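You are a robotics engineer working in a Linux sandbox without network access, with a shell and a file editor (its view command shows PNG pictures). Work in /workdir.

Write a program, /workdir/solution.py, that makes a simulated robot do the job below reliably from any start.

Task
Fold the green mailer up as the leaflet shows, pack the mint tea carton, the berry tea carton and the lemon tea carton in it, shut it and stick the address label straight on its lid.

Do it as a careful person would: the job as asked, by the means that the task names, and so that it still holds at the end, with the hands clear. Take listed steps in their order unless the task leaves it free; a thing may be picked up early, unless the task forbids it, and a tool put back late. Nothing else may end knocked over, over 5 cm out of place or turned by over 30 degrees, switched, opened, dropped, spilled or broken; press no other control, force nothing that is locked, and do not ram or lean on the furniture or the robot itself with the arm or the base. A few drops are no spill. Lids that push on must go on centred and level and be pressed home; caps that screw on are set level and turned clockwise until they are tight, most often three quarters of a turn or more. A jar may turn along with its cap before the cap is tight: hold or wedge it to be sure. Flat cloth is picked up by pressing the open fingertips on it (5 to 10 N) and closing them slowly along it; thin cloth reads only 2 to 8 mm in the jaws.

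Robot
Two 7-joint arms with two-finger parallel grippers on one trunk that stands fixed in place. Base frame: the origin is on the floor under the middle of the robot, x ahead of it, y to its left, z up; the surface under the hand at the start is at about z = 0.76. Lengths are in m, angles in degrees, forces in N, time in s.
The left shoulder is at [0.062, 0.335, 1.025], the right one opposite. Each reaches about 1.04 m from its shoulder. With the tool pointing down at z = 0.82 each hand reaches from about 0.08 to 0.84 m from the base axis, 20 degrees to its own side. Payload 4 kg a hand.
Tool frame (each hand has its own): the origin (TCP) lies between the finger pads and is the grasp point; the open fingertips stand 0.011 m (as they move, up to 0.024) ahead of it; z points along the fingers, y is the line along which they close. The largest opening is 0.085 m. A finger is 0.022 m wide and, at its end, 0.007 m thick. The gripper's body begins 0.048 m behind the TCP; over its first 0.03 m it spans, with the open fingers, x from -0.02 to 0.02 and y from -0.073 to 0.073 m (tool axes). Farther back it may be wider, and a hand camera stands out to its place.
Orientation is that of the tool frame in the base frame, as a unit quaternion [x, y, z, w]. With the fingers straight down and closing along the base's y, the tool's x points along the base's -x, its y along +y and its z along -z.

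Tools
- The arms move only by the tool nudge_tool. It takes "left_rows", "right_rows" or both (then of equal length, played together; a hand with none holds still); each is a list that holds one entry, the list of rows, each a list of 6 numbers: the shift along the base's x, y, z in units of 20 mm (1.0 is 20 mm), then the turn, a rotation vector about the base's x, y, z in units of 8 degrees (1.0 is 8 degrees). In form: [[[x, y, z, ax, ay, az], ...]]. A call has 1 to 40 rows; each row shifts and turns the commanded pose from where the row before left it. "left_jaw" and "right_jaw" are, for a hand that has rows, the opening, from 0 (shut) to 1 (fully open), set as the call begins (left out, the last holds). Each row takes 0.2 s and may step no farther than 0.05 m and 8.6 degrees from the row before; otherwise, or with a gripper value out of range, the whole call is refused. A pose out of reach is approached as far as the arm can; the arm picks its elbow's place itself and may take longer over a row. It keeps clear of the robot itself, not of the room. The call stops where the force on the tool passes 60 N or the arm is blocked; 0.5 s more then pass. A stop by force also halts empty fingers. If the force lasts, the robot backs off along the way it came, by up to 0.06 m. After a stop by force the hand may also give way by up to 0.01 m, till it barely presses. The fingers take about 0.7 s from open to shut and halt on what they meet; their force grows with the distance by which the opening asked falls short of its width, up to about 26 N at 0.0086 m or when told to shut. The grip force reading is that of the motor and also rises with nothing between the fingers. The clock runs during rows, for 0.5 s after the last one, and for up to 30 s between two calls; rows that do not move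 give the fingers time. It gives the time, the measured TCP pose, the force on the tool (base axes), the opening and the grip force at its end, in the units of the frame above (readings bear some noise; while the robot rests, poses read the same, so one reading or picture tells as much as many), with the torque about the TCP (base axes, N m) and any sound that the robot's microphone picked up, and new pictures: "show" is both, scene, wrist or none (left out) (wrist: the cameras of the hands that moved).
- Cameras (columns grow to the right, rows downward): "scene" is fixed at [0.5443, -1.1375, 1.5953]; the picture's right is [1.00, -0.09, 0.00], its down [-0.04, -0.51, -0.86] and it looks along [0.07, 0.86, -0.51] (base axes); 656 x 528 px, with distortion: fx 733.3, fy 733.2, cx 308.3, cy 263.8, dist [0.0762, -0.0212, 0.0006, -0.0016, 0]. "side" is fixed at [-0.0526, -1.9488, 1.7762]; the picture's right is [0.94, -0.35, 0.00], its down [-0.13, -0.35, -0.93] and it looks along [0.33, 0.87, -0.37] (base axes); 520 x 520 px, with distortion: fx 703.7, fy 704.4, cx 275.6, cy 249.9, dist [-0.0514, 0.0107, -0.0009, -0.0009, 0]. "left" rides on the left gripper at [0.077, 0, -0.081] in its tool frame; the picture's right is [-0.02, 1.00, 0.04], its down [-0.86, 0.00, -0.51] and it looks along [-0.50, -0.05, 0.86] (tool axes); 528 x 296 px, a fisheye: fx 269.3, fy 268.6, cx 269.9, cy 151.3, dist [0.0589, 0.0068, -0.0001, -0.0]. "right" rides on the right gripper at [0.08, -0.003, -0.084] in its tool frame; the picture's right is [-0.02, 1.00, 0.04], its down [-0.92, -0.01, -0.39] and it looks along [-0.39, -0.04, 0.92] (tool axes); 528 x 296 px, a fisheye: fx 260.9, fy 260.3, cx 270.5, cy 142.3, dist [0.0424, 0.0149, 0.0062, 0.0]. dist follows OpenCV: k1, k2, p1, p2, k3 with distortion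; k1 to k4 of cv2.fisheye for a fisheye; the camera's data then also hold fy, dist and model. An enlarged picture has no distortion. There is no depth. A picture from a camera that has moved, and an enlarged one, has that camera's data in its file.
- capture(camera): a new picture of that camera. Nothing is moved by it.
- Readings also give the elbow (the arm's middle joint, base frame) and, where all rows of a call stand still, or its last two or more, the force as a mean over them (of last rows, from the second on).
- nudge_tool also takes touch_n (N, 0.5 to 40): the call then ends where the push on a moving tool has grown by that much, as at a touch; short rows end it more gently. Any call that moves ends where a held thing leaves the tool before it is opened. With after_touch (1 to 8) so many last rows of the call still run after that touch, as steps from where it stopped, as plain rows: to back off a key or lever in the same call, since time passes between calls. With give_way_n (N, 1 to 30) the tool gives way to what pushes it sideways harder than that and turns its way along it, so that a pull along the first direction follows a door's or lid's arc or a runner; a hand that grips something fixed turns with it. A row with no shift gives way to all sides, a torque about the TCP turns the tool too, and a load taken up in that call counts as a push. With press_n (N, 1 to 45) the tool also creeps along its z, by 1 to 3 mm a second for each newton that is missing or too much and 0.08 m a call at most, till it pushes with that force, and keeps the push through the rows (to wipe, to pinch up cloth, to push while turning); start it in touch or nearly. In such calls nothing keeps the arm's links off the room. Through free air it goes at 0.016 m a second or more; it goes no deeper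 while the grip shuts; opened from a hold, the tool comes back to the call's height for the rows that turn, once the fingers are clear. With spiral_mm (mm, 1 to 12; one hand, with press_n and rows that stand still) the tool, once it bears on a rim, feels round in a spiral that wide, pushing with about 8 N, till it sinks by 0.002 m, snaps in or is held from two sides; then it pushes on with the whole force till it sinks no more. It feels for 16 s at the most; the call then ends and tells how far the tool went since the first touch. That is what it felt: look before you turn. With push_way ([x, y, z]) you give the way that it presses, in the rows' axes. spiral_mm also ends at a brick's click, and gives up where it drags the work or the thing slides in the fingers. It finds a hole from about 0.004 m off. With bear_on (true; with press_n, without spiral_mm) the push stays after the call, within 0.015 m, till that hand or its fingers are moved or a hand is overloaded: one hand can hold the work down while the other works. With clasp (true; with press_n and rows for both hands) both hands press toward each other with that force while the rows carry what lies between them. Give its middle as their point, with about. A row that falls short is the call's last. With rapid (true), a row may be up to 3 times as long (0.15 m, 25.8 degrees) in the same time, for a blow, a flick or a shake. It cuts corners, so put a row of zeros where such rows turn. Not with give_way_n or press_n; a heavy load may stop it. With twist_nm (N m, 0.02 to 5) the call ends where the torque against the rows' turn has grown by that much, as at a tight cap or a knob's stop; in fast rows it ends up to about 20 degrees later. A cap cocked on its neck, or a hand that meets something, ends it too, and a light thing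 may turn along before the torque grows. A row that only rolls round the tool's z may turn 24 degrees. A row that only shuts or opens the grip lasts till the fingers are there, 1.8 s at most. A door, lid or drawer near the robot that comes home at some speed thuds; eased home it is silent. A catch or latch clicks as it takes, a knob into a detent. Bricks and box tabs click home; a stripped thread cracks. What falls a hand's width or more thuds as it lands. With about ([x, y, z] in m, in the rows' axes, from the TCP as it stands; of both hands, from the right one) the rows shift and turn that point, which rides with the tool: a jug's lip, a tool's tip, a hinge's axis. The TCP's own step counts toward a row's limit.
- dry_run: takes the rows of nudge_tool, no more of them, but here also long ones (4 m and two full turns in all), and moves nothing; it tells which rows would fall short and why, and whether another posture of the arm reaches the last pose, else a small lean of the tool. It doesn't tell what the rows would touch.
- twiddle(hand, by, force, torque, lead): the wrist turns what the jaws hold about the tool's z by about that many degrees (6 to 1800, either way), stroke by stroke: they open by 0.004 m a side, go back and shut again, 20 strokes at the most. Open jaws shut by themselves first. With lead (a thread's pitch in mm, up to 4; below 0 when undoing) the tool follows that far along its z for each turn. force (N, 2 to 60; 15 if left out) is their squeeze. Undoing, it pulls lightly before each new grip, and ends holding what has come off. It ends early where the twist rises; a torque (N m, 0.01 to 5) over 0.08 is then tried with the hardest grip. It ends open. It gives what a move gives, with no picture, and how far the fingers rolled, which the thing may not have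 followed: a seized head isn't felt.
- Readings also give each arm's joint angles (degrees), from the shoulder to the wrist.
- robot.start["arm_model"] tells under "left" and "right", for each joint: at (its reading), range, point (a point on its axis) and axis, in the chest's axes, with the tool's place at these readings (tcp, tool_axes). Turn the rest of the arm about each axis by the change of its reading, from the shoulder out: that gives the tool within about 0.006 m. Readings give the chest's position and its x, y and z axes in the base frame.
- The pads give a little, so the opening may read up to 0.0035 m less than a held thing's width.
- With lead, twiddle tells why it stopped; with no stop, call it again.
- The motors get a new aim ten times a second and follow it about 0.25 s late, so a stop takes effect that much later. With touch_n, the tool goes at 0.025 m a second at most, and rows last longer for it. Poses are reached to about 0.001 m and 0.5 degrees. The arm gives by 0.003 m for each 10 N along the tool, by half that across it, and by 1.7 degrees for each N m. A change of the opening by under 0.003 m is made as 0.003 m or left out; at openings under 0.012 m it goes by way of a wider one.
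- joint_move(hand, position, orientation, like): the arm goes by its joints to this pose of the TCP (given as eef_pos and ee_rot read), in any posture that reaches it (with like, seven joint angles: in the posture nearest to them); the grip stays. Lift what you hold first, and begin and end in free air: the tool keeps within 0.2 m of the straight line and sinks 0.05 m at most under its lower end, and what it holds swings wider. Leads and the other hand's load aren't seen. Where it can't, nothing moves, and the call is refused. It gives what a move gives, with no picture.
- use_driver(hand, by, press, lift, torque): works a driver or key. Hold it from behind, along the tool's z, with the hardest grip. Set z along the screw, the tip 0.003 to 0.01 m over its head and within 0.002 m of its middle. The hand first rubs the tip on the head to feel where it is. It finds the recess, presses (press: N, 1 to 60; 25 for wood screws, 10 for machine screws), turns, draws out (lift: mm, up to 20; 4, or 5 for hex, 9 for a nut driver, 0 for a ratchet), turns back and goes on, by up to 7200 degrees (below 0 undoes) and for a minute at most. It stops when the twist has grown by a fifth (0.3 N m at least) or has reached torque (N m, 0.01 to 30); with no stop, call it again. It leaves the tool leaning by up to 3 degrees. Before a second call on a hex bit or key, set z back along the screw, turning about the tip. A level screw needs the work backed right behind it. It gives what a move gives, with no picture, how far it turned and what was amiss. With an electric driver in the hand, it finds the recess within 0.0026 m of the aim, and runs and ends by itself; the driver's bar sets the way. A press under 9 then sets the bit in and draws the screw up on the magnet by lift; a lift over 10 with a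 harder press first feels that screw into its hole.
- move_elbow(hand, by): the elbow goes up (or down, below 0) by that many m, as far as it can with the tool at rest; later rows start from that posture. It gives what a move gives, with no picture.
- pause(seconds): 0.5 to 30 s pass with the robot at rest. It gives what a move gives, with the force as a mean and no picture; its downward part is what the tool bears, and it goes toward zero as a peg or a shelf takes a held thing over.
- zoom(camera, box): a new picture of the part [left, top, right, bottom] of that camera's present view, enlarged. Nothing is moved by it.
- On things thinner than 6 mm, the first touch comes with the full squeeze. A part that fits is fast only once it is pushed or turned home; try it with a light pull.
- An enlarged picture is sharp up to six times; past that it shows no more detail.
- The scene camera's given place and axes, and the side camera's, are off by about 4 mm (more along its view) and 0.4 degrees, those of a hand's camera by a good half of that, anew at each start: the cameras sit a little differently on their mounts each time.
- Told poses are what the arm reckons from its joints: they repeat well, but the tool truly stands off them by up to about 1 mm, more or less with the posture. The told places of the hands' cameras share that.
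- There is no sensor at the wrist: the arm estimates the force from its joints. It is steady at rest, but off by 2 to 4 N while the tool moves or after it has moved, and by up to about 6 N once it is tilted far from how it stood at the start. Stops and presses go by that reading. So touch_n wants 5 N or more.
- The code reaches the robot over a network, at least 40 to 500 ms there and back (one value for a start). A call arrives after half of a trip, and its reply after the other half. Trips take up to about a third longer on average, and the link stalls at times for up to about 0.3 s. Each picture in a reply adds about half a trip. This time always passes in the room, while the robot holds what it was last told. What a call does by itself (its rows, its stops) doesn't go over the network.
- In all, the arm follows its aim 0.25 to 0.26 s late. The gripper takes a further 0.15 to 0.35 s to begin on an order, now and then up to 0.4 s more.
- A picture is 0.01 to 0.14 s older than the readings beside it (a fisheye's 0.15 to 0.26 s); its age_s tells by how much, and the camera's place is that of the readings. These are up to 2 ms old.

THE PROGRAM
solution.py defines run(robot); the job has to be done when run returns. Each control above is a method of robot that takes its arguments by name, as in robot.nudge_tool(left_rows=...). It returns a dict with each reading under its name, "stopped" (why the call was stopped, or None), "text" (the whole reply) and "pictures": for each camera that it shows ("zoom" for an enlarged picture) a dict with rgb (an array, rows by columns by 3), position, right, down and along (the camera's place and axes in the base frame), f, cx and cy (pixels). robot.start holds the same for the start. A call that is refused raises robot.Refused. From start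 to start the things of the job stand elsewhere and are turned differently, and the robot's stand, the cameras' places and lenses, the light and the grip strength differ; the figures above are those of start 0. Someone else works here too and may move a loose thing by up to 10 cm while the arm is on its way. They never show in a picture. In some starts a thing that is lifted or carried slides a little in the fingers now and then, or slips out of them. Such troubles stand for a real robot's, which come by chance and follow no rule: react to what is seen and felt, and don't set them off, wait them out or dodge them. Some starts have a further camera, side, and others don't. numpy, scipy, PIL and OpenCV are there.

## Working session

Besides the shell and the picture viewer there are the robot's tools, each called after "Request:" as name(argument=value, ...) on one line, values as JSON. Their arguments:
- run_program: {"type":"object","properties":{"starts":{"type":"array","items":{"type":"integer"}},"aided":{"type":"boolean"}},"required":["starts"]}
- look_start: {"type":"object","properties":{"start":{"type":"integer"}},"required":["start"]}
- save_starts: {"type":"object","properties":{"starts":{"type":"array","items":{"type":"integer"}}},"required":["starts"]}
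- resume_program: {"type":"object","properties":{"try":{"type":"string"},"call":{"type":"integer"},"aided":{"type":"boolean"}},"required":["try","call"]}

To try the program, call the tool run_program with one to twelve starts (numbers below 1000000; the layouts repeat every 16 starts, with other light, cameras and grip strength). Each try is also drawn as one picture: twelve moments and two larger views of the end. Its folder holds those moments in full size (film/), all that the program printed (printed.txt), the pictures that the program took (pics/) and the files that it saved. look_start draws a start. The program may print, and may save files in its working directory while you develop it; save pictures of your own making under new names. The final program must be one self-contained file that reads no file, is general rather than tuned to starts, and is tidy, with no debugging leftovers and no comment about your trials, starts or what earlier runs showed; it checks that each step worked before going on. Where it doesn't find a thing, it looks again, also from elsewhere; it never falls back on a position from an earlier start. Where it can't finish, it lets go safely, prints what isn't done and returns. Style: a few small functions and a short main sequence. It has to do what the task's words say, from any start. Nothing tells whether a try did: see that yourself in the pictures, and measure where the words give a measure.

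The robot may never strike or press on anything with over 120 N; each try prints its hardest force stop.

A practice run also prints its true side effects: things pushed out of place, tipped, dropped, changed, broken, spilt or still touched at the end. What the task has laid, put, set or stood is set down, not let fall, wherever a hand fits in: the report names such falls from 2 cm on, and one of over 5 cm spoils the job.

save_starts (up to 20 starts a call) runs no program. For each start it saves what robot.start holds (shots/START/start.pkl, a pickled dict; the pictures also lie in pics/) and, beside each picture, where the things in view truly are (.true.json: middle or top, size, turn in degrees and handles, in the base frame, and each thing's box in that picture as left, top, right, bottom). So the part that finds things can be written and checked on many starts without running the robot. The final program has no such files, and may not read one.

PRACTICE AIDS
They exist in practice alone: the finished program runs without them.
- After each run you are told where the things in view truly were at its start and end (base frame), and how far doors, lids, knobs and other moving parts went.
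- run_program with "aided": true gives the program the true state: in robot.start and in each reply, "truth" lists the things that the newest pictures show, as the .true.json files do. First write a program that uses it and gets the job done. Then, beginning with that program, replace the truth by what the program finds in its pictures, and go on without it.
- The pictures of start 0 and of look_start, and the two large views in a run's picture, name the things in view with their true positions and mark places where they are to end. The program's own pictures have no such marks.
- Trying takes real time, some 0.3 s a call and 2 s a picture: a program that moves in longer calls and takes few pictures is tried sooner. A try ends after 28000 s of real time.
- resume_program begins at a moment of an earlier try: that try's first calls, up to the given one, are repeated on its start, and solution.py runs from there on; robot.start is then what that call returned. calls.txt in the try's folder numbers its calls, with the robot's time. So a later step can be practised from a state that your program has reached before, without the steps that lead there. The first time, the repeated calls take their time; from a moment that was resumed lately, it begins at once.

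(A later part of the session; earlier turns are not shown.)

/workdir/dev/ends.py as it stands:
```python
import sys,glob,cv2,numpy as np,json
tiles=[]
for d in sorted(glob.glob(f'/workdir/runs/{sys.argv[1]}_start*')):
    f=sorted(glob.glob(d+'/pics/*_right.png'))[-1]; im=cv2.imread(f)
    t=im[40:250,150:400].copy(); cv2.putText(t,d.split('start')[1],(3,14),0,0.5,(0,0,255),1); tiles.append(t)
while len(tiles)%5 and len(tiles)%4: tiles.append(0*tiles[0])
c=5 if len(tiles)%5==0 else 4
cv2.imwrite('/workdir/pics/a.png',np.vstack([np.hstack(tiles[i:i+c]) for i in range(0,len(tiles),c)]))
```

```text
truly, parts that move: green mailer left inner wall turns from 90 (shut) to 0 (open) degrees: 0 at the start, 0 to 109.4 on the way, 95.9 at the end; green mailer right front ear turns from 90 (shut) to 0 (open) degrees: -0 at the start, -18.6 to 150.1 on the way, 89.5 at the end; green mailer right outer wall turns from 90 (shut) to 0 (open) degrees: -0 at the start, -0 to 90 on the way, 89.7 at the end; green mailer left wall top turns from 90 (shut) to 0 (open) degrees: 0 at the start, 0 to 96.6 on the way, 83.5 at the end; green mailer front wall turns from 90 (shut) to 0 (open) degrees: 0 at the start, 0 to 143.1 on the way, 89.3 at the end; green mailer right wall top turns from 90 (shut) to 0 (open) degrees: 0 at the start, 0 to 98 on the way, 84.4 at the end; green mailer right inner wall turns from 90 (shut) to 0 (open) degrees: 0 at the start, 0 to 107.2 on the way, 95.9 at the end; green mailer right back ear turns from 90 (shut) to 0 (open) degrees: 0 at the start, -6.1 to 153.4 on the way, 89.5 at the end
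The mailer is folded, packed, shut and labelled.

start 60006: the program ran to its end; ended at 986 s after 422 calls; force stops 0; side effects: none; picture: runs/087_start60006/film.png
truly, at the start (base frame, m): green mailer middle [0.579, -0.112, 0.765], turned -135.0 degrees; mint tea carton middle [0.566, 0.239, 0.779], turned 5.0 degrees; green mailer inside top [0.582, -0.115, 0.766], turned -135.0 degrees; berry tea carton middle [0.557, 0.324, 0.779], turned -170.0 degrees; lemon tea carton middle [0.589, 0.159, 0.779], turned -149.0 degrees; address label middle [0.543, -0.449, 0.838], turned -77.0 degrees; green mailer right wall top middle [0.467, -0.226, 0.765], turned to 0.0 degrees (shut 90.0, open 0.0); green mailer right outer wall middle [0.493, -0.199, 0.765], turned to -0.0 degrees (shut 90.0, open 0.0); green mailer right inner wall middle [0.441, -0.252, 0.765], turned to 0.0 degrees (shut 90.0, open 0.0); green mailer right back ear middle [0.565, -0.25, 0.765], turned to 0.0 degrees (shut 90.0, open 0.0); green mailer right front ear middle [0.441, -0.129, 0.765], turned to -0.0 degrees (shut 90.0, open 0.0); tea carton board middle [0.578, 0.234, 0.767], turned 7.0 degrees; green mailer right lid wing middle [0.632, -0.307, 0.765], turned to 0.0 degrees (shut 90.0, open 0.0); green mailer back wall middle [0.642, -0.174, 0.765], turned to -0.0 degrees (shut 90.0, open 0.0); label feeder middle [0.59, -0.438, 0.801], turned -77.0 degrees; green mailer front wall middle [0.517, -0.05, 0.765], turned to 0.0 degrees (shut 90.0, open 0.0)
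truly, at the end (base frame, m): green mailer middle [0.575, -0.01, 0.765], turned -90.0 degrees; mint tea carton middle [0.582, -0.012, 0.774], turned -180.0 degrees; green mailer inside top [0.579, -0.01, 0.766], turned -90.0 degrees; berry tea carton middle [0.58, -0.013, 0.79], turned 0.0 degrees; lemon tea carton middle [0.575, -0.013, 0.806], turned -180.0 degrees; address label middle [0.576, -0.031, 0.832], turned -90.0 degrees; green mailer right wall top middle [0.574, -0.095, 0.833], turned to 85.2 degrees (shut 90.0, open 0.0); green mailer left wall top middle [0.575, 0.075, 0.833], turned to 83.4 degrees (shut 90.0, open 0.0); green mailer right lid wing middle [0.576, -0.088, 0.805], turned to 88.1 degrees (shut 90.0, open 0.0); green mailer right outer wall middle [0.574, -0.098, 0.799], turned to 89.7 degrees (shut 90.0, open 0.0); green mailer left lid wing middle [0.577, 0.068, 0.805], turned to 89.1 degrees (shut 90.0, open 0.0); green mailer left outer wall middle [0.575, 0.079, 0.799], turned to 89.6 degrees (shut 90.0, open 0.0); green mailer right inner wall middle [0.574, -0.092, 0.8], turned to 95.2 degrees (shut 90.0, open 0.0); green mailer right front ear middle [0.544, -0.095, 0.797], turned to 89.5 degrees (shut 90.0, open 0.0); green mailer left front ear middle [0.545, 0.076, 0.797], turned to 89.5 degrees (shut 90.0, open 0.0); green mailer left inner wall middle [0.575, 0.072, 0.8], turned to 96.0 degrees (shut 90.0, open 0.0)
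truly, parts that move: green mailer right wall top turns from 90 (shut) to 0 (open) degrees: 0 at the start, 0 to 98.1 on the way, 85.2 at the end; green mailer right outer wall turns from 90 (shut) to 0 (open) degrees: -0 at the start, -0 to 90 on the way, 89.7 at the end; green mailer right inner wall turns from 90 (shut) to 0 (open) degrees: 0 at the start, 0 to 105.4 on the way, 95.2 at the end; green mailer right back ear turns from 90 (shut) to 0 (open) degrees: 0 at the start, -6.3 to 152.4 on the way, 89.5 at the end; green mailer right front ear turns from 90 (shut) to 0 (open) degrees: -0 at the start, -16.3 to 151.4 on the way, 89.5 at the end; green mailer right lid wing turns from 90 (shut) to 0 (open) degrees: 0 at the start, -0.9 to 91.1 on the way, 88.1 at the end; green mailer back wall turns from 90 (shut) to 0 (open) degrees: -0 at the start, -0.1 to 138 on the way, 91 at the end; green mailer front wall turns from 90 (shut) to 0 (open) degrees: 0 at the start, 0 to 142.4 on the way, 89.3 at the end
The mailer is folded, packed, shut and labelled.

start 60007: the program ran to its end; ended at 989 s after 412 calls; force stops 0; side effects: none; picture: runs/087_start60007/film.png
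truly, at the start (base frame, m): green mailer middle [0.474, 0.017, 0.753], turned -82.0 degrees; mint tea carton middle [0.5, 0.342, 0.768], turned 167.0 degrees; green mailer inside top [0.478, 0.017, 0.755], turned -82.0 degrees; berry tea carton middle [0.405, 0.372, 0.768], turned 99.0 degrees; lemon tea carton middle [0.583, 0.36, 0.768], turned 84.0 degrees; address label middle [0.474, -0.358, 0.827], turned -99.0 degrees; green mailer right outer wall middle [0.491, -0.105, 0.753], turned to -0.0 degrees (shut 90.0, open 0.0); green mailer right front ear middle [0.404, -0.103, 0.753], turned to -0.0 degrees (shut 90.0, open 0.0); green mailer front wall middle [0.388, 0.005, 0.753], turned to 0.0 degrees (shut 90.0, open 0.0); green mailer right wall top middle [0.496, -0.142, 0.753], turned to 0.0 degrees (shut 90.0, open 0.0); water jug middle [0.575, 0.565, 0.857], turned 149.0 degrees; green mailer right back ear middle [0.575, -0.079, 0.753], turned to 0.0 degrees (shut 90.0, open 0.0); green mailer right inner wall middle [0.501, -0.178, 0.753], turned to 0.0 degrees (shut 90.0, open 0.0); green mailer back wall middle [0.562, 0.029, 0.753], turned to -0.0 degrees (shut 90.0, open 0.0); tea carton board middle [0.494, 0.364, 0.756], turned -85.0 degrees; green mailer left front ear middle [0.374, 0.113, 0.753], turned to -0.0 degrees (shut 90.0, open 0.0)
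truly, at the end (base frame, m): green mailer middle [0.575, 0.002, 0.753], turned -90.0 degrees; mint tea carton middle [0.581, 0.0, 0.763], turned 0.0 degrees; green mailer inside top [0.579, 0.002, 0.755], turned -90.0 degrees; berry tea carton middle [0.58, 0.001, 0.78], turned -1.0 degrees; lemon tea carton middle [0.577, 0.001, 0.796], turned 0.0 degrees; address label middle [0.577, -0.016, 0.821], turned -90.0 degrees; green mailer right wall top middle [0.575, -0.083, 0.822], turned to 83.9 degrees (shut 90.0, open 0.0); green mailer left wall top middle [0.576, 0.087, 0.822], turned to 82.3 degrees (shut 90.0, open 0.0); green mailer right lid wing middle [0.576, -0.076, 0.794], turned to 88.1 degrees (shut 90.0, open 0.0); green mailer left lid wing middle [0.578, 0.08, 0.794], turned to 89.1 degrees (shut 90.0, open 0.0); green mailer right outer wall middle [0.575, -0.086, 0.788], turned to 89.7 degrees (shut 90.0, open 0.0); green mailer left outer wall middle [0.576, 0.091, 0.788], turned to 89.6 degrees (shut 90.0, open 0.0); green mailer right inner wall middle [0.575, -0.08, 0.789], turned to 96.4 degrees (shut 90.0, open 0.0); green mailer left front ear middle [0.546, 0.088, 0.786], turned to 89.5 degrees (shut 90.0, open 0.0); green mailer left inner wall middle [0.576, 0.084, 0.789], turned to 97.1 degrees (shut 90.0, open 0.0); green mailer right front ear middle [0.544, -0.083, 0.786], turned to 89.5 degrees (shut 90.0, open 0.0)
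truly, parts that move: green mailer right outer wall turns from 90 (shut) to 0 (open) degrees: -0 at the start, -0 to 90.1 on the way, 89.7 at the end; green mailer right front ear turns from 90 (shut) to 0 (open) degrees: -0 at the start, -16.2 to 150.9 on the way, 89.5 at the end; green mailer front wall turns from 90 (shut) to 0 (open) degrees: 0 at the start, 0 to 142.4 on the way, 89.3 at the end; green mailer right wall top turns from 90 (shut) to 0 (open) degrees: 0 at the start, 0 to 98.1 on the way, 83.9 at the end; green mailer right back ear turns from 90 (shut) to 0 (open) degrees: 0 at the start, -6.5 to 153.5 on the way, 89.5 at the end; green mailer right inner wall turns from 90 (shut) to 0 (open) degrees: 0 at the start, 0 to 105.9 on the way, 96.4 at the end; green mailer back wall turns from 90 (shut) to 0 (open) degrees: -0 at the start, -0.1 to 138.1 on the way, 91 at the end; green mailer left front ear turns from 90 (shut) to 0 (open) degrees: -0 at the start, -16.2 to 151.8 on the way, 89.5 at the end
The mailer is folded, packed, shut and labelled.

start 60009: the program ran to its end; ended at 1029 s after 452 calls; force stops 0; side effects: none; picture: runs/087_start60009/film.png
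truly, at the start (base frame, m): green mailer middle [0.594, 0.012, 0.754], turned 30.0 degrees; mint tea carton middle [0.478, 0.366, 0.768], turned 85.0 degrees; green mailer inside top [0.592, 0.015, 0.755], turned 30.0 degrees; berry tea carton middle [0.545, 0.351, 0.768], turned 82.0 degrees; lemon tea carton middle [0.643, 0.338, 0.768], turned -81.0 degrees; address label middle [0.528, -0.276, 0.828], turned -93.0 degrees; tea carton board middle [0.561, 0.352, 0.756], turned -99.0 degrees; green mailer tuck flap middle [0.464, 0.234, 0.754], turned to 0.0 degrees (shut 90.0, open 0.0); green mailer right lid wing middle [0.594, 0.214, 0.754], turned to 0.0 degrees (shut 90.0, open 0.0); green mailer lid middle [0.506, 0.163, 0.754], turned to -0.0 degrees (shut 90.0, open 0.0); green mailer left inner wall middle [0.424, -0.087, 0.754], turned to 0.0 degrees (shut 90.0, open 0.0); green mailer left wall top middle [0.456, -0.069, 0.754], turned to 0.0 degrees (shut 90.0, open 0.0); green mailer left outer wall middle [0.488, -0.05, 0.754], turned to -0.0 degrees (shut 90.0, open 0.0); green mailer left front ear middle [0.544, -0.118, 0.754], turned to -0.0 degrees (shut 90.0, open 0.0); green mailer left lid wing middle [0.418, 0.111, 0.754], turned to 0.0 degrees (shut 90.0, open 0.0); label feeder middle [0.576, -0.278, 0.79], turned -93.0 degrees
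truly, at the end (base frame, m): green mailer middle [0.576, 0.001, 0.754], turned -90.0 degrees; mint tea carton middle [0.573, 0.0, 0.763], turned 0.0 degrees; green mailer inside top [0.58, 0.001, 0.755], turned -90.0 degrees; berry tea carton middle [0.574, 0.0, 0.779], turned 0.0 degrees; lemon tea carton middle [0.574, 0.0, 0.795], turned -180.0 degrees; address label middle [0.576, -0.02, 0.821], turned -90.0 degrees; green mailer right wall top middle [0.575, -0.084, 0.822], turned to 84.8 degrees (shut 90.0, open 0.0); green mailer left wall top middle [0.576, 0.087, 0.822], turned to 83.2 degrees (shut 90.0, open 0.0); green mailer right lid wing middle [0.577, -0.076, 0.795], turned to 88.1 degrees (shut 90.0, open 0.0); green mailer right outer wall middle [0.575, -0.087, 0.788], turned to 89.7 degrees (shut 90.0, open 0.0); green mailer left lid wing middle [0.578, 0.079, 0.795], turned to 89.1 degrees (shut 90.0, open 0.0); green mailer left outer wall middle [0.576, 0.09, 0.788], turned to 89.6 degrees (shut 90.0, open 0.0); green mailer right inner wall middle [0.575, -0.081, 0.789], turned to 95.6 degrees (shut 90.0, open 0.0); green mailer right front ear middle [0.545, -0.084, 0.787], turned to 89.5 degrees (shut 90.0, open 0.0); green mailer left front ear middle [0.546, 0.087, 0.787], turned to 89.5 degrees (shut 90.0, open 0.0); green mailer left inner wall middle [0.576, 0.083, 0.789], turned to 96.1 degrees (shut 90.0, open 0.0)
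truly, parts that move: green mailer tuck flap turns from 90 (shut) to 0 (open) degrees: 0 at the start, 0 to 106.9 on the way, 88.1 at the end; green mailer right lid wing turns from 90 (shut) to 0 (open) degrees: 0 at the start, -1.3 to 92 on the way, 88.1 at the end; green mailer lid turns from 90 (shut) to 0 (open) degrees: -0 at the start, -49.8 to 91.5 on the way, 91.5 at the end; green mailer left inner wall turns from 90 (shut) to 0 (open) degrees: 0 at the start, 0 to 109.8 on the way, 96.1 at the end; green mailer left wall top turns from 90 (shut) to 0 (open) degrees: 0 at the start, 0 to 95.7 on the way, 83.2 at the end; green mailer left outer wall turns from 90 (shut) to 0 (open) degrees: -0 at the start, -0 to 90.3 on the way, 89.6 at the end; green mailer left front ear turns from 90 (shut) to 0 (open) degrees: -0 at the start, -17.9 to 151.3 on the way, 89.5 at the end; green mailer left lid wing turns from 90 (shut) to 0 (open) degrees: 0 at the start, -0.9 to 91.2 on the way, 89.1 at the end
The mailer is folded, packed, shut and labelled.

start 60010: the program ran to its end; ended at 1032 s after 429 calls; force stops 0; side effects: none; picture: runs/087_start60010/film.png
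truly, at the start (base frame, m): green mailer middle [0.587, 0.014, 0.768], turned -81.0 degrees; mint tea carton middle [0.671, 0.247, 0.783], turned 115.0 degrees; green mailer inside top [0.591, 0.014, 0.77], turned -81.0 degrees; berry tea carton middle [0.798, 0.324, 0.783], turned 140.0 degrees; lemon tea carton middle [0.727, 0.303, 0.783], turned 131.0 degrees; address label middle [0.564, -0.339, 0.842], turned -125.0 degrees; green mailer right front ear middle [0.519, -0.108, 0.768], turned to -0.0 degrees (shut 90.0, open 0.0); green mailer right inner wall middle [0.619, -0.18, 0.768], turned to 0.0 degrees (shut 90.0, open 0.0); green mailer right wall top middle [0.613, -0.144, 0.768], turned to 0.0 degrees (shut 90.0, open 0.0); green mailer right outer wall middle [0.607, -0.107, 0.768], turned to -0.0 degrees (shut 90.0, open 0.0); label feeder middle [0.603, -0.366, 0.804], turned -125.0 degrees; green mailer front wall middle [0.5, -0.001, 0.768], turned to 0.0 degrees (shut 90.0, open 0.0); green mailer left inner wall middle [0.554, 0.208, 0.768], turned to 0.0 degrees (shut 90.0, open 0.0); green mailer right back ear middle [0.69, -0.079, 0.768], turned to 0.0 degrees (shut 90.0, open 0.0); green mailer left wall top middle [0.561, 0.171, 0.768], turned to 0.0 degrees (shut 90.0, open 0.0); green mailer left front ear middle [0.484, 0.107, 0.768], turned to -0.0 degrees (shut 90.0, open 0.0)
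truly, at the end (base frame, m): green mailer middle [0.576, 0.003, 0.768], turned -90.0 degrees; mint tea carton middle [0.581, -0.001, 0.778], turned 2.0 degrees; green mailer inside top [0.58, 0.002, 0.77], turned -90.0 degrees; berry tea carton middle [0.58, -0.001, 0.794], turned 1.0 degrees; lemon tea carton middle [0.575, -0.001, 0.811], turned 2.0 degrees; address label middle [0.575, -0.015, 0.836], turned -91.0 degrees; green mailer right wall top middle [0.575, -0.083, 0.837], turned to 85.3 degrees (shut 90.0, open 0.0); green mailer left wall top middle [0.576, 0.088, 0.837], turned to 84.4 degrees (shut 90.0, open 0.0); green mailer right lid wing middle [0.577, -0.075, 0.809], turned to 88.1 degrees (shut 90.0, open 0.0); green mailer right outer wall middle [0.575, -0.086, 0.802], turned to 89.7 degrees (shut 90.0, open 0.0); green mailer left lid wing middle [0.578, 0.08, 0.809], turned to 89.1 degrees (shut 90.0, open 0.0); green mailer right inner wall middle [0.575, -0.079, 0.803], turned to 95.1 degrees (shut 90.0, open 0.0); green mailer left outer wall middle [0.576, 0.091, 0.802], turned to 89.6 degrees (shut 90.0, open 0.0); green mailer right front ear middle [0.545, -0.082, 0.801], turned to 89.5 degrees (shut 90.0, open 0.0); green mailer left front ear middle [0.546, 0.088, 0.801], turned to 89.5 degrees (shut 90.0, open 0.0); green mailer left inner wall middle [0.576, 0.084, 0.803], turned to 94.9 degrees (shut 90.0, open 0.0)
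truly, parts that move: green mailer right front ear turns from 90 (shut) to 0 (open) degrees: -0 at the start, -14.3 to 151.6 on the way, 89.5 at the end; green mailer right inner wall turns from 90 (shut) to 0 (open) degrees: 0 at the start, 0 to 106.4 on the way, 95.1 at the end; green mailer right wall top turns from 90 (shut) to 0 (open) degrees: 0 at the start, 0 to 98 on the way, 85.3 at the end; green mailer right outer wall turns from 90 (shut) to 0 (open) degrees: -0 at the start, -0 to 89.9 on the way, 89.7 at the end; green mailer front wall turns from 90 (shut) to 0 (open) degrees: 0 at the start, 0 to 141.9 on the way, 89.3 at the end; green mailer left inner wall turns from 90 (shut) to 0 (open) degrees: 0 at the start, 0 to 109.8 on the way, 94.9 at the end; green mailer right back ear turns from 90 (shut) to 0 (open) degrees: 0 at the start, -7 to 153.1 on the way, 89.5 at the end; green mailer left wall top turns from 90 (shut) to 0 (open) degrees: 0 at the start, 0 to 94.3 on the way, 84.4 at the end
The mailer is folded, packed, shut and labelled.

start 60011: the program ran to its end; ended at 983 s after 411 calls; force stops 0; side effects: none; picture: runs/087_start60011/film.png
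truly, at the start (base frame, m): green mailer middle [0.439, 0.116, 0.763], turned -120.0 degrees; mint tea carton middle [0.347, 0.399, 0.777], turned 78.0 degrees; green mailer inside top [0.442, 0.114, 0.764], turned -120.0 degrees; berry tea carton middle [0.422, 0.415, 0.777], turned 97.0 degrees; lemon tea carton middle [0.489, 0.436, 0.777], turned 95.0 degrees; address label middle [0.388, -0.254, 0.836], turned -92.0 degrees; water jug middle [0.654, 0.652, 0.866], turned 157.0 degrees; tea carton board middle [0.422, 0.415, 0.765], turned -83.0 degrees; green mailer right outer wall middle [0.377, 0.011, 0.763], turned to -0.0 degrees (shut 90.0, open 0.0); green mailer right wall top middle [0.358, -0.022, 0.763], turned to 0.0 degrees (shut 90.0, open 0.0); green mailer right inner wall middle [0.339, -0.053, 0.763], turned to 0.0 degrees (shut 90.0, open 0.0); green mailer right back ear middle [0.459, -0.021, 0.763], turned to 0.0 degrees (shut 90.0, open 0.0); green mailer right front ear middle [0.309, 0.066, 0.763], turned to -0.0 degrees (shut 90.0, open 0.0); green mailer back wall middle [0.515, 0.072, 0.763], turned to -0.0 degrees (shut 90.0, open 0.0); green mailer front wall middle [0.363, 0.161, 0.763], turned to 0.0 degrees (shut 90.0, open 0.0); green mailer right lid wing middle [0.538, -0.06, 0.763], turned to 0.0 degrees (shut 90.0, open 0.0)
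truly, at the end (base frame, m): green mailer middle [0.576, 0.002, 0.763], turned -91.0 degrees; mint tea carton middle [0.582, 0.002, 0.772], turned 0.0 degrees; green mailer inside top [0.58, 0.002, 0.764], turned -91.0 degrees; berry tea carton middle [0.58, 0.002, 0.788], turned -1.0 degrees; lemon tea carton middle [0.577, 0.002, 0.804], turned -1.0 degrees; address label middle [0.576, -0.018, 0.83], turned -91.0 degrees; green mailer right wall top middle [0.575, -0.083, 0.831], turned to 83.4 degrees (shut 90.0, open 0.0); green mailer left wall top middle [0.577, 0.087, 0.831], turned to 83.2 degrees (shut 90.0, open 0.0); green mailer right lid wing middle [0.577, -0.076, 0.803], turned to 88.1 degrees (shut 90.0, open 0.0); green mailer left lid wing middle [0.578, 0.079, 0.803], turned to 89.1 degrees (shut 90.0, open 0.0); green mailer right outer wall middle [0.575, -0.086, 0.797], turned to 89.7 degrees (shut 90.0, open 0.0); green mailer left outer wall middle [0.577, 0.091, 0.797], turned to 89.6 degrees (shut 90.0, open 0.0); green mailer right inner wall middle [0.575, -0.08, 0.798], turned to 96.9 degrees (shut 90.0, open 0.0); green mailer right front ear middle [0.545, -0.083, 0.795], turned to 89.5 degrees (shut 90.0, open 0.0); green mailer left front ear middle [0.546, 0.088, 0.795], turned to 89.5 degrees (shut 90.0, open 0.0); green mailer left inner wall middle [0.577, 0.083, 0.798], turned to 96.1 degrees (shut 90.0, open 0.0)
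truly, parts that move: green mailer right outer wall turns from 90 (shut) to 0 (open) degrees: -0 at the start, -0 to 90 on the way, 89.7 at the end; green mailer right wall top turns from 90 (shut) to 0 (open) degrees: 0 at the start, 0 to 98.1 on the way, 83.4 at the end; green mailer right inner wall turns from 90 (shut) to 0 (open) degrees: 0 at the start, 0 to 106.9 on the way, 96.9 at the end; green mailer right back ear turns from 90 (shut) to 0 (open) degrees: 0 at the start, -6.8 to 153.1 on the way, 89.5 at the end; green mailer right front ear turns from 90 (shut) to 0 (open) degrees: -0 at the start, -17.7 to 150.5 on the way, 89.5 at the end; green mailer back wall turns from 90 (shut) to 0 (open) degrees: -0 at the start, -0 to 139 on the way, 91 at the end; green mailer front wall turns from 90 (shut) to 0 (open) degrees: 0 at the start, 0 to 142.9 on the way, 89.3 at the end; green mailer right lid wing turns from 90 (shut) to 0 (open) degrees: 0 at the start, -3 to 92.8 on the way, 88.1 at the end
The mailer is folded, packed, shut and labelled.

start 60012: the program ran to its end; ended at 958 s after 413 calls; force stops 0; side effects: none; picture: runs/087_start60012/film.png
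truly, at the start (base frame, m): green mailer middle [0.532, 0.079, 0.766], turned -49.0 degrees; mint tea carton middle [0.399, 0.383, 0.78], turned 102.0 degrees; green mailer inside top [0.535, 0.082, 0.767], turned -49.0 degrees; berry tea carton middle [0.469, 0.389, 0.78], turned -82.0 degrees; lemon tea carton middle [0.561, 0.438, 0.78], turned 117.0 degrees; address label middle [0.487, -0.322, 0.84], turned -101.0 degrees; tea carton board middle [0.486, 0.413, 0.768], turned -64.0 degrees; green mailer right front ear middle [0.537, -0.06, 0.766], turned to -0.0 degrees (shut 90.0, open 0.0); green mailer front wall middle [0.465, 0.022, 0.766], turned to 0.0 degrees (shut 90.0, open 0.0); water jug middle [0.662, 0.636, 0.869], turned 110.0 degrees; green mailer left lid wing middle [0.598, 0.27, 0.766], turned to 0.0 degrees (shut 90.0, open 0.0); green mailer right outer wall middle [0.612, -0.014, 0.766], turned to -0.0 degrees (shut 90.0, open 0.0); green mailer left inner wall middle [0.404, 0.228, 0.766], turned to 0.0 degrees (shut 90.0, open 0.0); green mailer left back ear middle [0.527, 0.218, 0.766], turned to 0.0 degrees (shut 90.0, open 0.0); green mailer right wall top middle [0.636, -0.042, 0.766], turned to 0.0 degrees (shut 90.0, open 0.0); green mailer left front ear middle [0.395, 0.105, 0.766], turned to -0.0 degrees (shut 90.0, open 0.0)
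truly, at the end (base frame, m): green mailer middle [0.575, 0.002, 0.766], turned -91.0 degrees; mint tea carton middle [0.58, 0.002, 0.775], turned 0.0 degrees; green mailer inside top [0.579, 0.002, 0.767], turned -91.0 degrees; berry tea carton middle [0.579, 0.002, 0.791], turned 180.0 degrees; lemon tea carton middle [0.575, 0.003, 0.806], turned -1.0 degrees; address label middle [0.575, -0.018, 0.833], turned -91.0 degrees; green mailer right wall top middle [0.574, -0.083, 0.834], turned to 84.8 degrees (shut 90.0, open 0.0); green mailer left wall top middle [0.576, 0.088, 0.834], turned to 83.5 degrees (shut 90.0, open 0.0); green mailer right lid wing middle [0.576, -0.075, 0.806], turned to 88.1 degrees (shut 90.0, open 0.0); green mailer right outer wall middle [0.574, -0.086, 0.8], turned to 89.7 degrees (shut 90.0, open 0.0); green mailer left lid wing middle [0.578, 0.08, 0.806], turned to 89.1 degrees (shut 90.0, open 0.0); green mailer left outer wall middle [0.576, 0.091, 0.8], turned to 89.6 degrees (shut 90.0, open 0.0); green mailer right inner wall middle [0.574, -0.079, 0.801], turned to 95.5 degrees (shut 90.0, open 0.0); green mailer right front ear middle [0.543, -0.082, 0.799], turned to 89.5 degrees (shut 90.0, open 0.0); green mailer left front ear middle [0.546, 0.088, 0.799], turned to 89.5 degrees (shut 90.0, open 0.0); green mailer left inner wall middle [0.576, 0.084, 0.801], turned to 95.9 degrees (shut 90.0, open 0.0)
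truly, parts that move: green mailer right front ear turns from 90 (shut) to 0 (open) degrees: -0 at the start, -16.9 to 150.4 on the way, 89.5 at the end; green mailer front wall turns from 90 (shut) to 0 (open) degrees: 0 at the start, 0 to 142.6 on the way, 89.3 at the end; green mailer left lid wing turns from 90 (shut) to 0 (open) degrees: 0 at the start, -0.2 to 90.9 on the way, 89.1 at the end; green mailer right outer wall turns from 90 (shut) to 0 (open) degrees: -0 at the start, -0 to 90 on the way, 89.7 at the end; green mailer left inner wall turns from 90 (shut) to 0 (open) degrees: 0 at the start, 0 to 108.6 on the way, 95.9 at the end; green mailer left back ear turns from 90 (shut) to 0 (open) degrees: 0 at the start, -0.9 to 153.5 on the way, 89.5 at the end; green mailer right wall top turns from 90 (shut) to 0 (open) degrees: 0 at the start, 0 to 98 on the way, 84.8 at the end; green mailer left front ear turns from 90 (shut) to 0 (open) degrees: -0 at the start, -16.9 to 150 on the way, 89.5 at the end
The mailer is folded, packed, shut and labelled.

start 60013: the program ran to its end; ended at 982 s after 425 calls; force stops 0; side effects: none; picture: runs/087_start60013/film.png
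truly, at the start (base frame, m): green mailer middle [0.501, 0.053, 0.753], turned -137.0 degrees; mint tea carton middle [0.571, 0.385, 0.768], turned -148.0 degrees; green mailer inside top [0.503, 0.05, 0.754], turned -137.0 degrees; berry tea carton middle [0.478, 0.403, 0.768], turned -99.0 degrees; lemon tea carton middle [0.404, 0.407, 0.768], turned -129.0 degrees; address label middle [0.494, -0.385, 0.827], turned -51.0 degrees; green mailer right wall top middle [0.383, -0.055, 0.753], turned to 0.0 degrees (shut 90.0, open 0.0); green mailer right outer wall middle [0.411, -0.03, 0.753], turned to -0.0 degrees (shut 90.0, open 0.0); green mailer right inner wall middle [0.356, -0.08, 0.753], turned to 0.0 degrees (shut 90.0, open 0.0); green mailer right front ear middle [0.362, 0.043, 0.753], turned to -0.0 degrees (shut 90.0, open 0.0); tea carton board middle [0.486, 0.392, 0.756], turned -95.0 degrees; green mailer right back ear middle [0.479, -0.084, 0.753], turned to 0.0 degrees (shut 90.0, open 0.0); green mailer front wall middle [0.441, 0.118, 0.753], turned to 0.0 degrees (shut 90.0, open 0.0); green mailer left front ear middle [0.522, 0.191, 0.753], turned to -0.0 degrees (shut 90.0, open 0.0); green mailer back wall middle [0.56, -0.012, 0.753], turned to -0.0 degrees (shut 90.0, open 0.0); green mailer right lid wing middle [0.544, -0.144, 0.753], turned to 0.0 degrees (shut 90.0, open 0.0)
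truly, at the end (base frame, m): green mailer middle [0.575, 0.002, 0.753], turned -90.0 degrees; mint tea carton middle [0.584, 0.0, 0.763], turned 180.0 degrees; green mailer inside top [0.579, 0.002, 0.754], turned -90.0 degrees; berry tea carton middle [0.583, 0.0, 0.78], turned 180.0 degrees; lemon tea carton middle [0.58, 0.001, 0.797], turned -179.0 degrees; address label middle [0.576, -0.019, 0.82], turned -90.0 degrees; green mailer right wall top middle [0.575, -0.083, 0.821], turned to 84.0 degrees (shut 90.0, open 0.0); green mailer left wall top middle [0.576, 0.087, 0.821], turned to 82.6 degrees (shut 90.0, open 0.0); green mailer right lid wing middle [0.576, -0.076, 0.793], turned to 88.1 degrees (shut 90.0, open 0.0); green mailer right outer wall middle [0.575, -0.087, 0.787], turned to 89.7 degrees (shut 90.0, open 0.0); green mailer left lid wing middle [0.578, 0.079, 0.794], turned to 89.1 degrees (shut 90.0, open 0.0); green mailer right inner wall middle [0.575, -0.08, 0.788], turned to 96.4 degrees (shut 90.0, open 0.0); green mailer left outer wall middle [0.576, 0.09, 0.787], turned to 89.6 degrees (shut 90.0, open 0.0); green mailer right front ear middle [0.544, -0.083, 0.786], turned to 89.5 degrees (shut 90.0, open 0.0); green mailer left front ear middle [0.546, 0.087, 0.786], turned to 89.5 degrees (shut 90.0, open 0.0); green mailer left inner wall middle [0.576, 0.083, 0.788], turned to 96.7 degrees (shut 90.0, open 0.0)
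truly, parts that move: green mailer right wall top turns from 90 (shut) to 0 (open) degrees: 0 at the start, 0 to 98.1 on the way, 84 at the end; green mailer right outer wall turns from 90 (shut) to 0 (open) degrees: -0 at the start, -0 to 89.7 on the way, 89.7 at the end; green mailer right inner wall turns from 90 (shut) to 0 (open) degrees: 0 at the start, 0 to 99.8 on the way, 96.4 at the end; green mailer right front ear turns from 90 (shut) to 0 (open) degrees: -0 at the start, -13.9 to 150.5 on the way, 89.5 at the end; green mailer right back ear turns from 90 (shut) to 0 (open) degrees: 0 at the start, -5.2 to 152 on the way, 89.5 at the end; green mailer front wall turns from 90 (shut) to 0 (open) degrees: 0 at the start, 0 to 141.7 on the way, 89.3 at the end; green mailer left front ear turns from 90 (shut) to 0 (open) degrees: -0 at the start, -13.9 to 149.9 on the way, 89.5 at the end; green mailer back wall turns from 90 (shut) to 0 (open) degrees: -0 at the start, -0.4 to 137.4 on the way, 91 at the end
The mailer is folded, packed, shut and labelled.

start 60014: the program ran to its end; ended at 1054 s after 418 calls; force stops 0; side effects: none; picture: runs/087_start60014/film.png
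truly, at the start (base frame, m): green mailer middle [0.503, 0.05, 0.755], turned -107.0 degrees; mint tea carton middle [0.406, 0.409, 0.771], turned 162.0 degrees; green mailer inside top [0.507, 0.049, 0.757], turned -107.0 degrees; berry tea carton middle [0.387, 0.331, 0.771], turned 136.0 degrees; lemon tea carton middle [0.428, 0.482, 0.771], turned -15.0 degrees; address label middle [0.43, -0.241, 0.829], turned -102.0 degrees; water jug middle [0.568, 0.615, 0.859], turned 120.0 degrees; tea carton board middle [0.408, 0.402, 0.758], turned 158.0 degrees; kettle lid middle [0.822, 0.569, 0.968], turned to -0.0 degrees (shut 0.0, open 82.0); milk jug middle [0.73, 0.418, 0.804], turned -175.0 degrees; kettle middle [0.806, 0.592, 0.868], turned 126.0 degrees; green mailer right front ear middle [0.388, -0.029, 0.755], turned to -0.0 degrees (shut 90.0, open 0.0); green mailer front wall middle [0.419, 0.076, 0.755], turned to 0.0 degrees (shut 90.0, open 0.0); green mailer right outer wall middle [0.467, -0.067, 0.755], turned to -0.0 degrees (shut 90.0, open 0.0); green mailer right wall top middle [0.456, -0.103, 0.755], turned to 0.0 degrees (shut 90.0, open 0.0); green mailer right inner wall middle [0.445, -0.138, 0.755], turned to 0.0 degrees (shut 90.0, open 0.0)
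truly, at the end (base frame, m): green mailer middle [0.576, 0.002, 0.755], turned -91.0 degrees; mint tea carton middle [0.584, 0.001, 0.765], turned -1.0 degrees; green mailer inside top [0.58, 0.002, 0.757], turned -91.0 degrees; berry tea carton middle [0.581, 0.002, 0.783], turned 0.0 degrees; lemon tea carton middle [0.578, 0.002, 0.8], turned 180.0 degrees; address label middle [0.576, -0.018, 0.823], turned -89.0 degrees; green mailer right wall top middle [0.574, -0.083, 0.824], turned to 84.9 degrees (shut 90.0, open 0.0); green mailer left wall top middle [0.577, 0.087, 0.824], turned to 84.2 degrees (shut 90.0, open 0.0); green mailer right lid wing middle [0.576, -0.076, 0.796], turned to 88.1 degrees (shut 90.0, open 0.0); green mailer right outer wall middle [0.574, -0.087, 0.79], turned to 89.7 degrees (shut 90.0, open 0.0); green mailer right inner wall middle [0.575, -0.08, 0.79], turned to 95.5 degrees (shut 90.0, open 0.0); green mailer right front ear middle [0.544, -0.083, 0.788], turned to 89.5 degrees (shut 90.0, open 0.0); green mailer left lid wing middle [0.579, 0.079, 0.796], turned to 89.1 degrees (shut 90.0, open 0.0); green mailer left outer wall middle [0.577, 0.09, 0.79], turned to 89.6 degrees (shut 90.0, open 0.0); green mailer left front ear middle [0.547, 0.088, 0.788], turned to 89.5 degrees (shut 90.0, open 0.0); green mailer left inner wall middle [0.577, 0.083, 0.791], turned to 95.2 degrees (shut 90.0, open 0.0)
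truly, parts that move: kettle lid turns from 0 (shut) to 82 (open) degrees: -0 at the start, -0 to -0 on the way, -0 at the end; green mailer right front ear turns from 90 (shut) to 0 (open) degrees: -0 at the start, -17 to 149.1 on the way, 89.5 at the end; green mailer front wall turns from 90 (shut) to 0 (open) degrees: 0 at the start, 0 to 142.7 on the way, 89.3 at the end; green mailer right outer wall turns from 90 (shut) to 0 (open) degrees: -0 at the start, -0 to 89.9 on the way, 89.7 at the end; green mailer right wall top turns from 90 (shut) to 0 (open) degrees: 0 at the start, 0 to 98.1 on the way, 84.9 at the end; green mailer right inner wall turns from 90 (shut) to 0 (open) degrees: 0 at the start, 0 to 105.9 on the way, 95.5 at the end; green mailer left outer wall turns from 90 (shut) to 0 (open) degrees: -0 at the start, -0 to 90.3 on the way, 89.6 at the end; green mailer left wall top turns from 90 (shut) to 0 (open) degrees: 0 at the start, 0 to 95.7 on the way, 84.2 at the end
The mailer is folded, packed, shut and labelled.

start 60015: the program ran to its end; ended at 1011 s after 417 calls; force stops 0; side effects: mint tea carton was let fall 3 cm into its place; picture: runs/087_start60015/film.png
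truly, at the start (base frame, m): green mailer middle [0.549, 0.053, 0.762], turned -131.0 degrees; mint tea carton middle [0.605, 0.314, 0.777], turned 72.0 degrees; green mailer inside top [0.552, 0.051, 0.764], turned -131.0 degrees; berry tea carton middle [0.517, 0.301, 0.777], turned -119.0 degrees; lemon tea carton middle [0.678, 0.322, 0.777], turned 71.0 degrees; address label middle [0.449, -0.286, 0.836], turned -108.0 degrees; tea carton board middle [0.593, 0.317, 0.765], turned -87.0 degrees; green mailer left front ear middle [0.555, 0.192, 0.762], turned to -0.0 degrees (shut 90.0, open 0.0); green mailer left inner wall middle [0.678, 0.201, 0.762], turned to 0.0 degrees (shut 90.0, open 0.0); green mailer right wall top middle [0.444, -0.067, 0.762], turned to 0.0 degrees (shut 90.0, open 0.0); green mailer right outer wall middle [0.468, -0.039, 0.762], turned to -0.0 degrees (shut 90.0, open 0.0); green mailer left wall top middle [0.654, 0.174, 0.762], turned to 0.0 degrees (shut 90.0, open 0.0); green mailer right inner wall middle [0.419, -0.095, 0.762], turned to 0.0 degrees (shut 90.0, open 0.0); green mailer left outer wall middle [0.629, 0.146, 0.762], turned to -0.0 degrees (shut 90.0, open 0.0); green mailer right back ear middle [0.542, -0.086, 0.762], turned to 0.0 degrees (shut 90.0, open 0.0); green mailer right front ear middle [0.412, 0.028, 0.762], turned to -0.0 degrees (shut 90.0, open 0.0)
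truly, at the end (base frame, m): green mailer middle [0.578, 0.002, 0.762], turned -91.0 degrees; mint tea carton middle [0.584, 0.002, 0.772], turned -1.0 degrees; green mailer inside top [0.582, 0.002, 0.764], turned -91.0 degrees; berry tea carton middle [0.586, 0.005, 0.788], turned -180.0 degrees; lemon tea carton middle [0.584, 0.005, 0.803], turned 1.0 degrees; address label middle [0.578, -0.019, 0.83], turned -91.0 degrees; green mailer right wall top middle [0.577, -0.083, 0.831], turned to 83.3 degrees (shut 90.0, open 0.0); green mailer left wall top middle [0.579, 0.087, 0.831], turned to 81.8 degrees (shut 90.0, open 0.0); green mailer right lid wing middle [0.579, -0.076, 0.803], turned to 88.1 degrees (shut 90.0, open 0.0); green mailer right outer wall middle [0.577, -0.086, 0.797], turned to 89.7 degrees (shut 90.0, open 0.0); green mailer left lid wing middle [0.581, 0.079, 0.803], turned to 89.1 degrees (shut 90.0, open 0.0); green mailer left outer wall middle [0.579, 0.091, 0.797], turned to 89.6 degrees (shut 90.0, open 0.0); green mailer right inner wall middle [0.577, -0.08, 0.798], turned to 97.0 degrees (shut 90.0, open 0.0); green mailer right front ear middle [0.547, -0.083, 0.795], turned to 89.5 degrees (shut 90.0, open 0.0); green mailer left front ear middle [0.548, 0.087, 0.795], turned to 89.5 degrees (shut 90.0, open 0.0); green mailer left inner wall middle [0.579, 0.083, 0.798], turned to 97.6 degrees (shut 90.0, open 0.0)
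truly, parts that move: green mailer left front ear turns from 90 (shut) to 0 (open) degrees: -0 at the start, -14.4 to 151 on the way, 89.5 at the end; green mailer left inner wall turns from 90 (shut) to 0 (open) degrees: 0 at the start, 0 to 109.7 on the way, 97.6 at the end; green mailer right wall top turns from 90 (shut) to 0 (open) degrees: 0 at the start, -0.6 to 98 on the way, 83.3 at the end; green mailer right outer wall turns from 90 (shut) to 0 (open) degrees: -0 at the start, -2.1 to 90 on the way, 89.7 at the end; green mailer left wall top turns from 90 (shut) to 0 (open) degrees: 0 at the start, 0 to 94.1 on the way, 81.8 at the end; green mailer right inner wall turns from 90 (shut) to 0 (open) degrees: 0 at the start, -0.5 to 110.2 on the way, 97 at the end; green mailer left outer wall turns from 90 (shut) to 0 (open) degrees: -0 at the start, -0 to 90.4 on the way, 89.6 at the end; green mailer right back ear turns from 90 (shut) to 0 (open) degrees: 0 at the start, -7.9 to 153.1 on the way, 89.5 at the end
The mailer is folded, packed, shut and labelled.
```

```bash
cd /workdir && python3 dev/ends.py 087; ls runs/087_start60015/pics | grep png | sed 's/.png//; s/_left/l/; s/_right/r/' | tr '\n' ' '; echo; sed -n 215,290p runs/087_start60015/calls.txt | awk '{printf "%s:%s:%s ", $1,$2,substr($4,1,3)}'; echo; grep -h " set \[" runs/083_*/log.txt runs/073_*/log.txt | cut -c1-90 | head -70
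```

```text
000l 000r 000_scene 000_side 008l 009r 016l 017r 024l 025r 035l 036r 044l 045r 073l 074r 099l 100r 131l 132r 162l 163r 182l 184r 203l 204r 239l 240r 264l 265r 268l 269r 273l 276l 283r 292l 295l 298l 305r 316l 319l 322l 329r 340l 345l 346r 378l 379r 395l 396r 400r 404r 407r 410r 418l 422l 463l 464r 466l 467r 
215:607.0:nud 216:608.8:nud 217:609.7:nud 218:611.2:nud 219:612.3:nud 220:617.3:nud 221:620.0:joi 222:621.2:pau 223:621.4:cap 224:621.7:cap 225:624.6:nud 226:625.8:pau 227:626.0:cap 228:626.3:cap 229:632.4:nud 230:633.6:pau 231:633.8:cap 232:636.8:nud 233:638.0:pau 234:638.2:cap 235:640.8:nud 236:644.6:nud 237:645.5:nud 238:646.8:nud 239:648.3:nud 240:649.5:pau 241:649.8:cap 242:654.2:nud 243:657.9:nud 244:660.9:nud 245:662.2:nud 246:663.5:nud 247:666.2:nud 248:667.4:pau 249:667.6:cap 250:672.8:nud 251:674.0:pau 252:674.1:cap 253:677.1:nud 254:678.3:pau 255:678.5:cap 256:680.9:nud 257:684.6:nud 258:685.5:nud 259:687.6:nud 260:689.1:nud 261:690.3:pau 262:690.5:cap 263:693.4:nud 264:697.0:nud 265:700.1:nud 266:701.2:nud 267:704.1:nud 268:705.6:nud 269:707.1:nud 270:709.8:nud 271:711.0:pau 272:711.2:cap 273:716.4:nud 274:717.6:pau 275:717.8:cap 276:720.9:nud 277:722.1:pau 278:722.3:cap 279:724.7:nud 280:728.7:nud 281:729.5:nud 282:730.9:nud 283:732.4:nud 284:733.6:pau 285:733.8:cap 286:738.3:nud 287:741.8:nud 288:744.3:nud 289:745.4:nud 290:746.9:nud 
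#239 set [-0.2  8.5 25.6] l F(-1,-3,2) e(0,0,0) w47.9   
#262 set [ 0.5  8.5 42.3] l F(-0,-1,1) e(0,0,0) w47.6   
#285 set [ 0.5  8.1 59. ] l F(-2,-1,3) e(0,0,0) w47.6   
#239 set [ 0.4  8.4 25.4] l F(-1,1,2) e(0,0,0) w50.4   
#262 set [ 0.3  8.8 41.4] l F(-1,-0,3) e(0,0,0) w49.7   
#285 set [ 0.7  8.1 57.6] l F(0,1,2) e(0,0,0) w49.7   
#247 set [-0.5  8.5 34.3] l F(-1,-1,2) e(0,0,0) w49.9   
#270 set [-0.4  7.9 42.6] l F(1,-1,3) e(0,0,0) w49.6   
#293 set [-0.2  8.2 58.5] l F(1,-1,3) e(0,0,0) w49.9   
#242 set [-0.2  8.6 25. ] l F(0,0,0) e(0,0,0) w44.1   
#265 set [ 0.5  8.2 43. ] l F(-1,0,2) e(0,0,0) w43.7   
#288 set [ 0.2  8.4 60.8] l F(-0,0,1) e(0,0,0) w44.1   
#238 set [ 0.5  9.  24.9] l F(-0,1,2) e(0,0,0) w45.2   
#261 set [ 0.8  8.  47. ] l F(-1,-0,2) e(0,0,0) w45.2   
#284 set [-0.1  8.7 57.8] l F(-1,1,3) e(0,0,0) w45.2   
#239 set [ 0.3  7.8 25.2] l F(-0,1,1) e(0,0,0) w48.8   
#262 set [ 0.7  8.4 41.1] l F(-1,0,1) e(0,0,0) w48.4   
#285 set [-0.3  8.2 59.6] l F(-1,1,1) e(0,0,0) w48.8   
#246 set [ 0.3  7.8 24.7] l F(1,-0,1) e(0,0,0) w50.8   
#269 set [ 0.6  8.9 41.9] l F(-1,-0,1) e(0,0,0) w50.0   
#292 set [-0.   8.  56.7] l F(0,-1,1) e(0,0,0) w50.3   
#253 set [ 0.5  7.6 24.4] l F(1,0,0) e(0,0,0) w48.3   
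#276 set [ 0.   8.5 40.8] l F(1,-0,2) e(0,0,0) w47.7   
#299 set [ 1.3  9.  57. ] l F(1,0,1) e(0,0,0) w48.0   
#273 set [ 0.5  8.  25.8] l F(-0,-1,-1) e(0,0,0) w46.9   
#296 set [ 0.   9.2 42. ] l F(-2,-1,0) e(0,0,0) w46.4   
#319 set [-0.   8.3 58.7] l F(-2,-0,0) e(0,0,0) w46.9   
#276 set [-0.3  8.7 24.4] l F(-1,-1,4) e(0,0,0) w50.9   
#299 set [ 0.2  8.8 39.2] l F(-2,-1,5) e(0,0,0) w50.4   
#322 set [ 0.2  9.  56.7] l F(-2,-0,2) e(0,0,0) w51.2   
#239 set [-0.4  7.5 26. ] l F(3,-0,1) e(0,0,0) w48.4   
#262 set [-0.4  8.4 41.5] l F(-1,0,-0) e(0,0,0) w48.0   
#285 set [ 0.7  8.4 56.8] l F(-0,1,2) e(0,0,0) w48.4   
#249 set [ 0.5  8.3 24.6] l F(1,-0,2) e(0,0,0) w43.6   
#272 set [ 0.7  8.5 42. ] l F(1,2,2) e(0,0,0) w43.2   
#295 set [ 0.2  7.9 59.1] l F(2,1,2) e(0,0,0) w43.6   
#239 set [ 0.5  7.9 25.8] l F(1,-1,2) e(0,0,0) w48.5   
#262 set [-0.2  8.9 41.6] l F(2,0,1) e(0,0,0) w48.1   
#285 set [ 0.4  8.8 58.8] l F(1,-0,3) e(0,0,0) w48.5   
#247 set [ 0.4  7.7 28.1] l F(-0,1,1) e(0,0,0) w50.5   
#270 set [-0.1  7.6 47.7] l F(-1,-2,0) e(0,0,0) w50.0   
#293 set [ 0.6  7.8 57.5] l F(1,-1,2) e(0,0,0) w50.8   
#248 set [ 0.1  7.8 35.1] l F(-1,-2,1) e(0,0,0) w49.9   
#271 set [ 0.6  8.2 43.4] l F(1,-0,2) e(0,0,0) w49.2   
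#294 set [ 0.5  8.5 60.2] l F(-1,0,3) e(0,0,0) w49.9   
#237 set [-0.8  8.1 25.3] l F(0,-0,1) e(0,0,0) w44.2   
#260 set [ 0.4  8.3 42.5] l F(-0,1,1) e(0,0,0) w44.5   
#283 set [-0.3  8.5 60.5] l F(-1,-0,2) e(0,0,0) w44.5   
#249 set [-0.1  7.5 24.9] l F(-2,0,3) e(0,0,0) w49.9   
#272 set [-0.3  7.6 41.8] l F(-1,1,2) e(0,0,0) w49.6   
#295 set [ 0.   8.1 59.5] l F(-1,0,1) e(0,0,0) w49.9   
#254 set [ 0.5  8.2 25.5] l F(1,-2,0) e(0,0,0) w47.9   
#277 set [ 0.7  8.8 41. ] l F(-0,-1,0) e(0,0,0) w47.9   
#300 set [ 0.1  8.4 56.8] l F(-1,-3,2) e(0,0,0) w48.4   
#241 set [ 0.4  7.8 24.8] l F(1,-1,-1) e(0,0,0) w44.3   
#264 set [ 0.6  8.1 42.8] l F(-0,-2,1) e(0,0,0) w43.9   
#301 set [-0.4  8.  60.9] l F(-0,1,0) e(0,0,0) w44.3   
#237 set [ 0.6  7.9 24.2] l F(1,-0,2) e(0,0,0) w45.6   
#260 set [ 0.1  7.9 49.7] l F(0,1,2) e(0,0,0) w45.2   
#283 set [ 0.7  8.1 57.7] l F(1,-0,4) e(0,0,0) w45.6   
#241 set [-0.4  8.7 25. ] l F(2,-1,2) e(0,0,0) w48.4   
#264 set [-0.4  8.5 40.4] l F(1,-1,3) e(0,0,0) w48.1   
#287 set [ 0.1  8.1 56.4] l F(2,1,4) e(0,0,0) w48.4   
#238 set [-0.7  8.  25.5] l F(-0,1,-1) e(0,0,0) w48.8   
#261 set [-0.1  7.9 41.2] l F(-0,1,2) e(0,0,0) w48.4   
#284 set [-0.5  8.5 56.6] l F(1,1,2) e(0,0,0) w49.2   
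```

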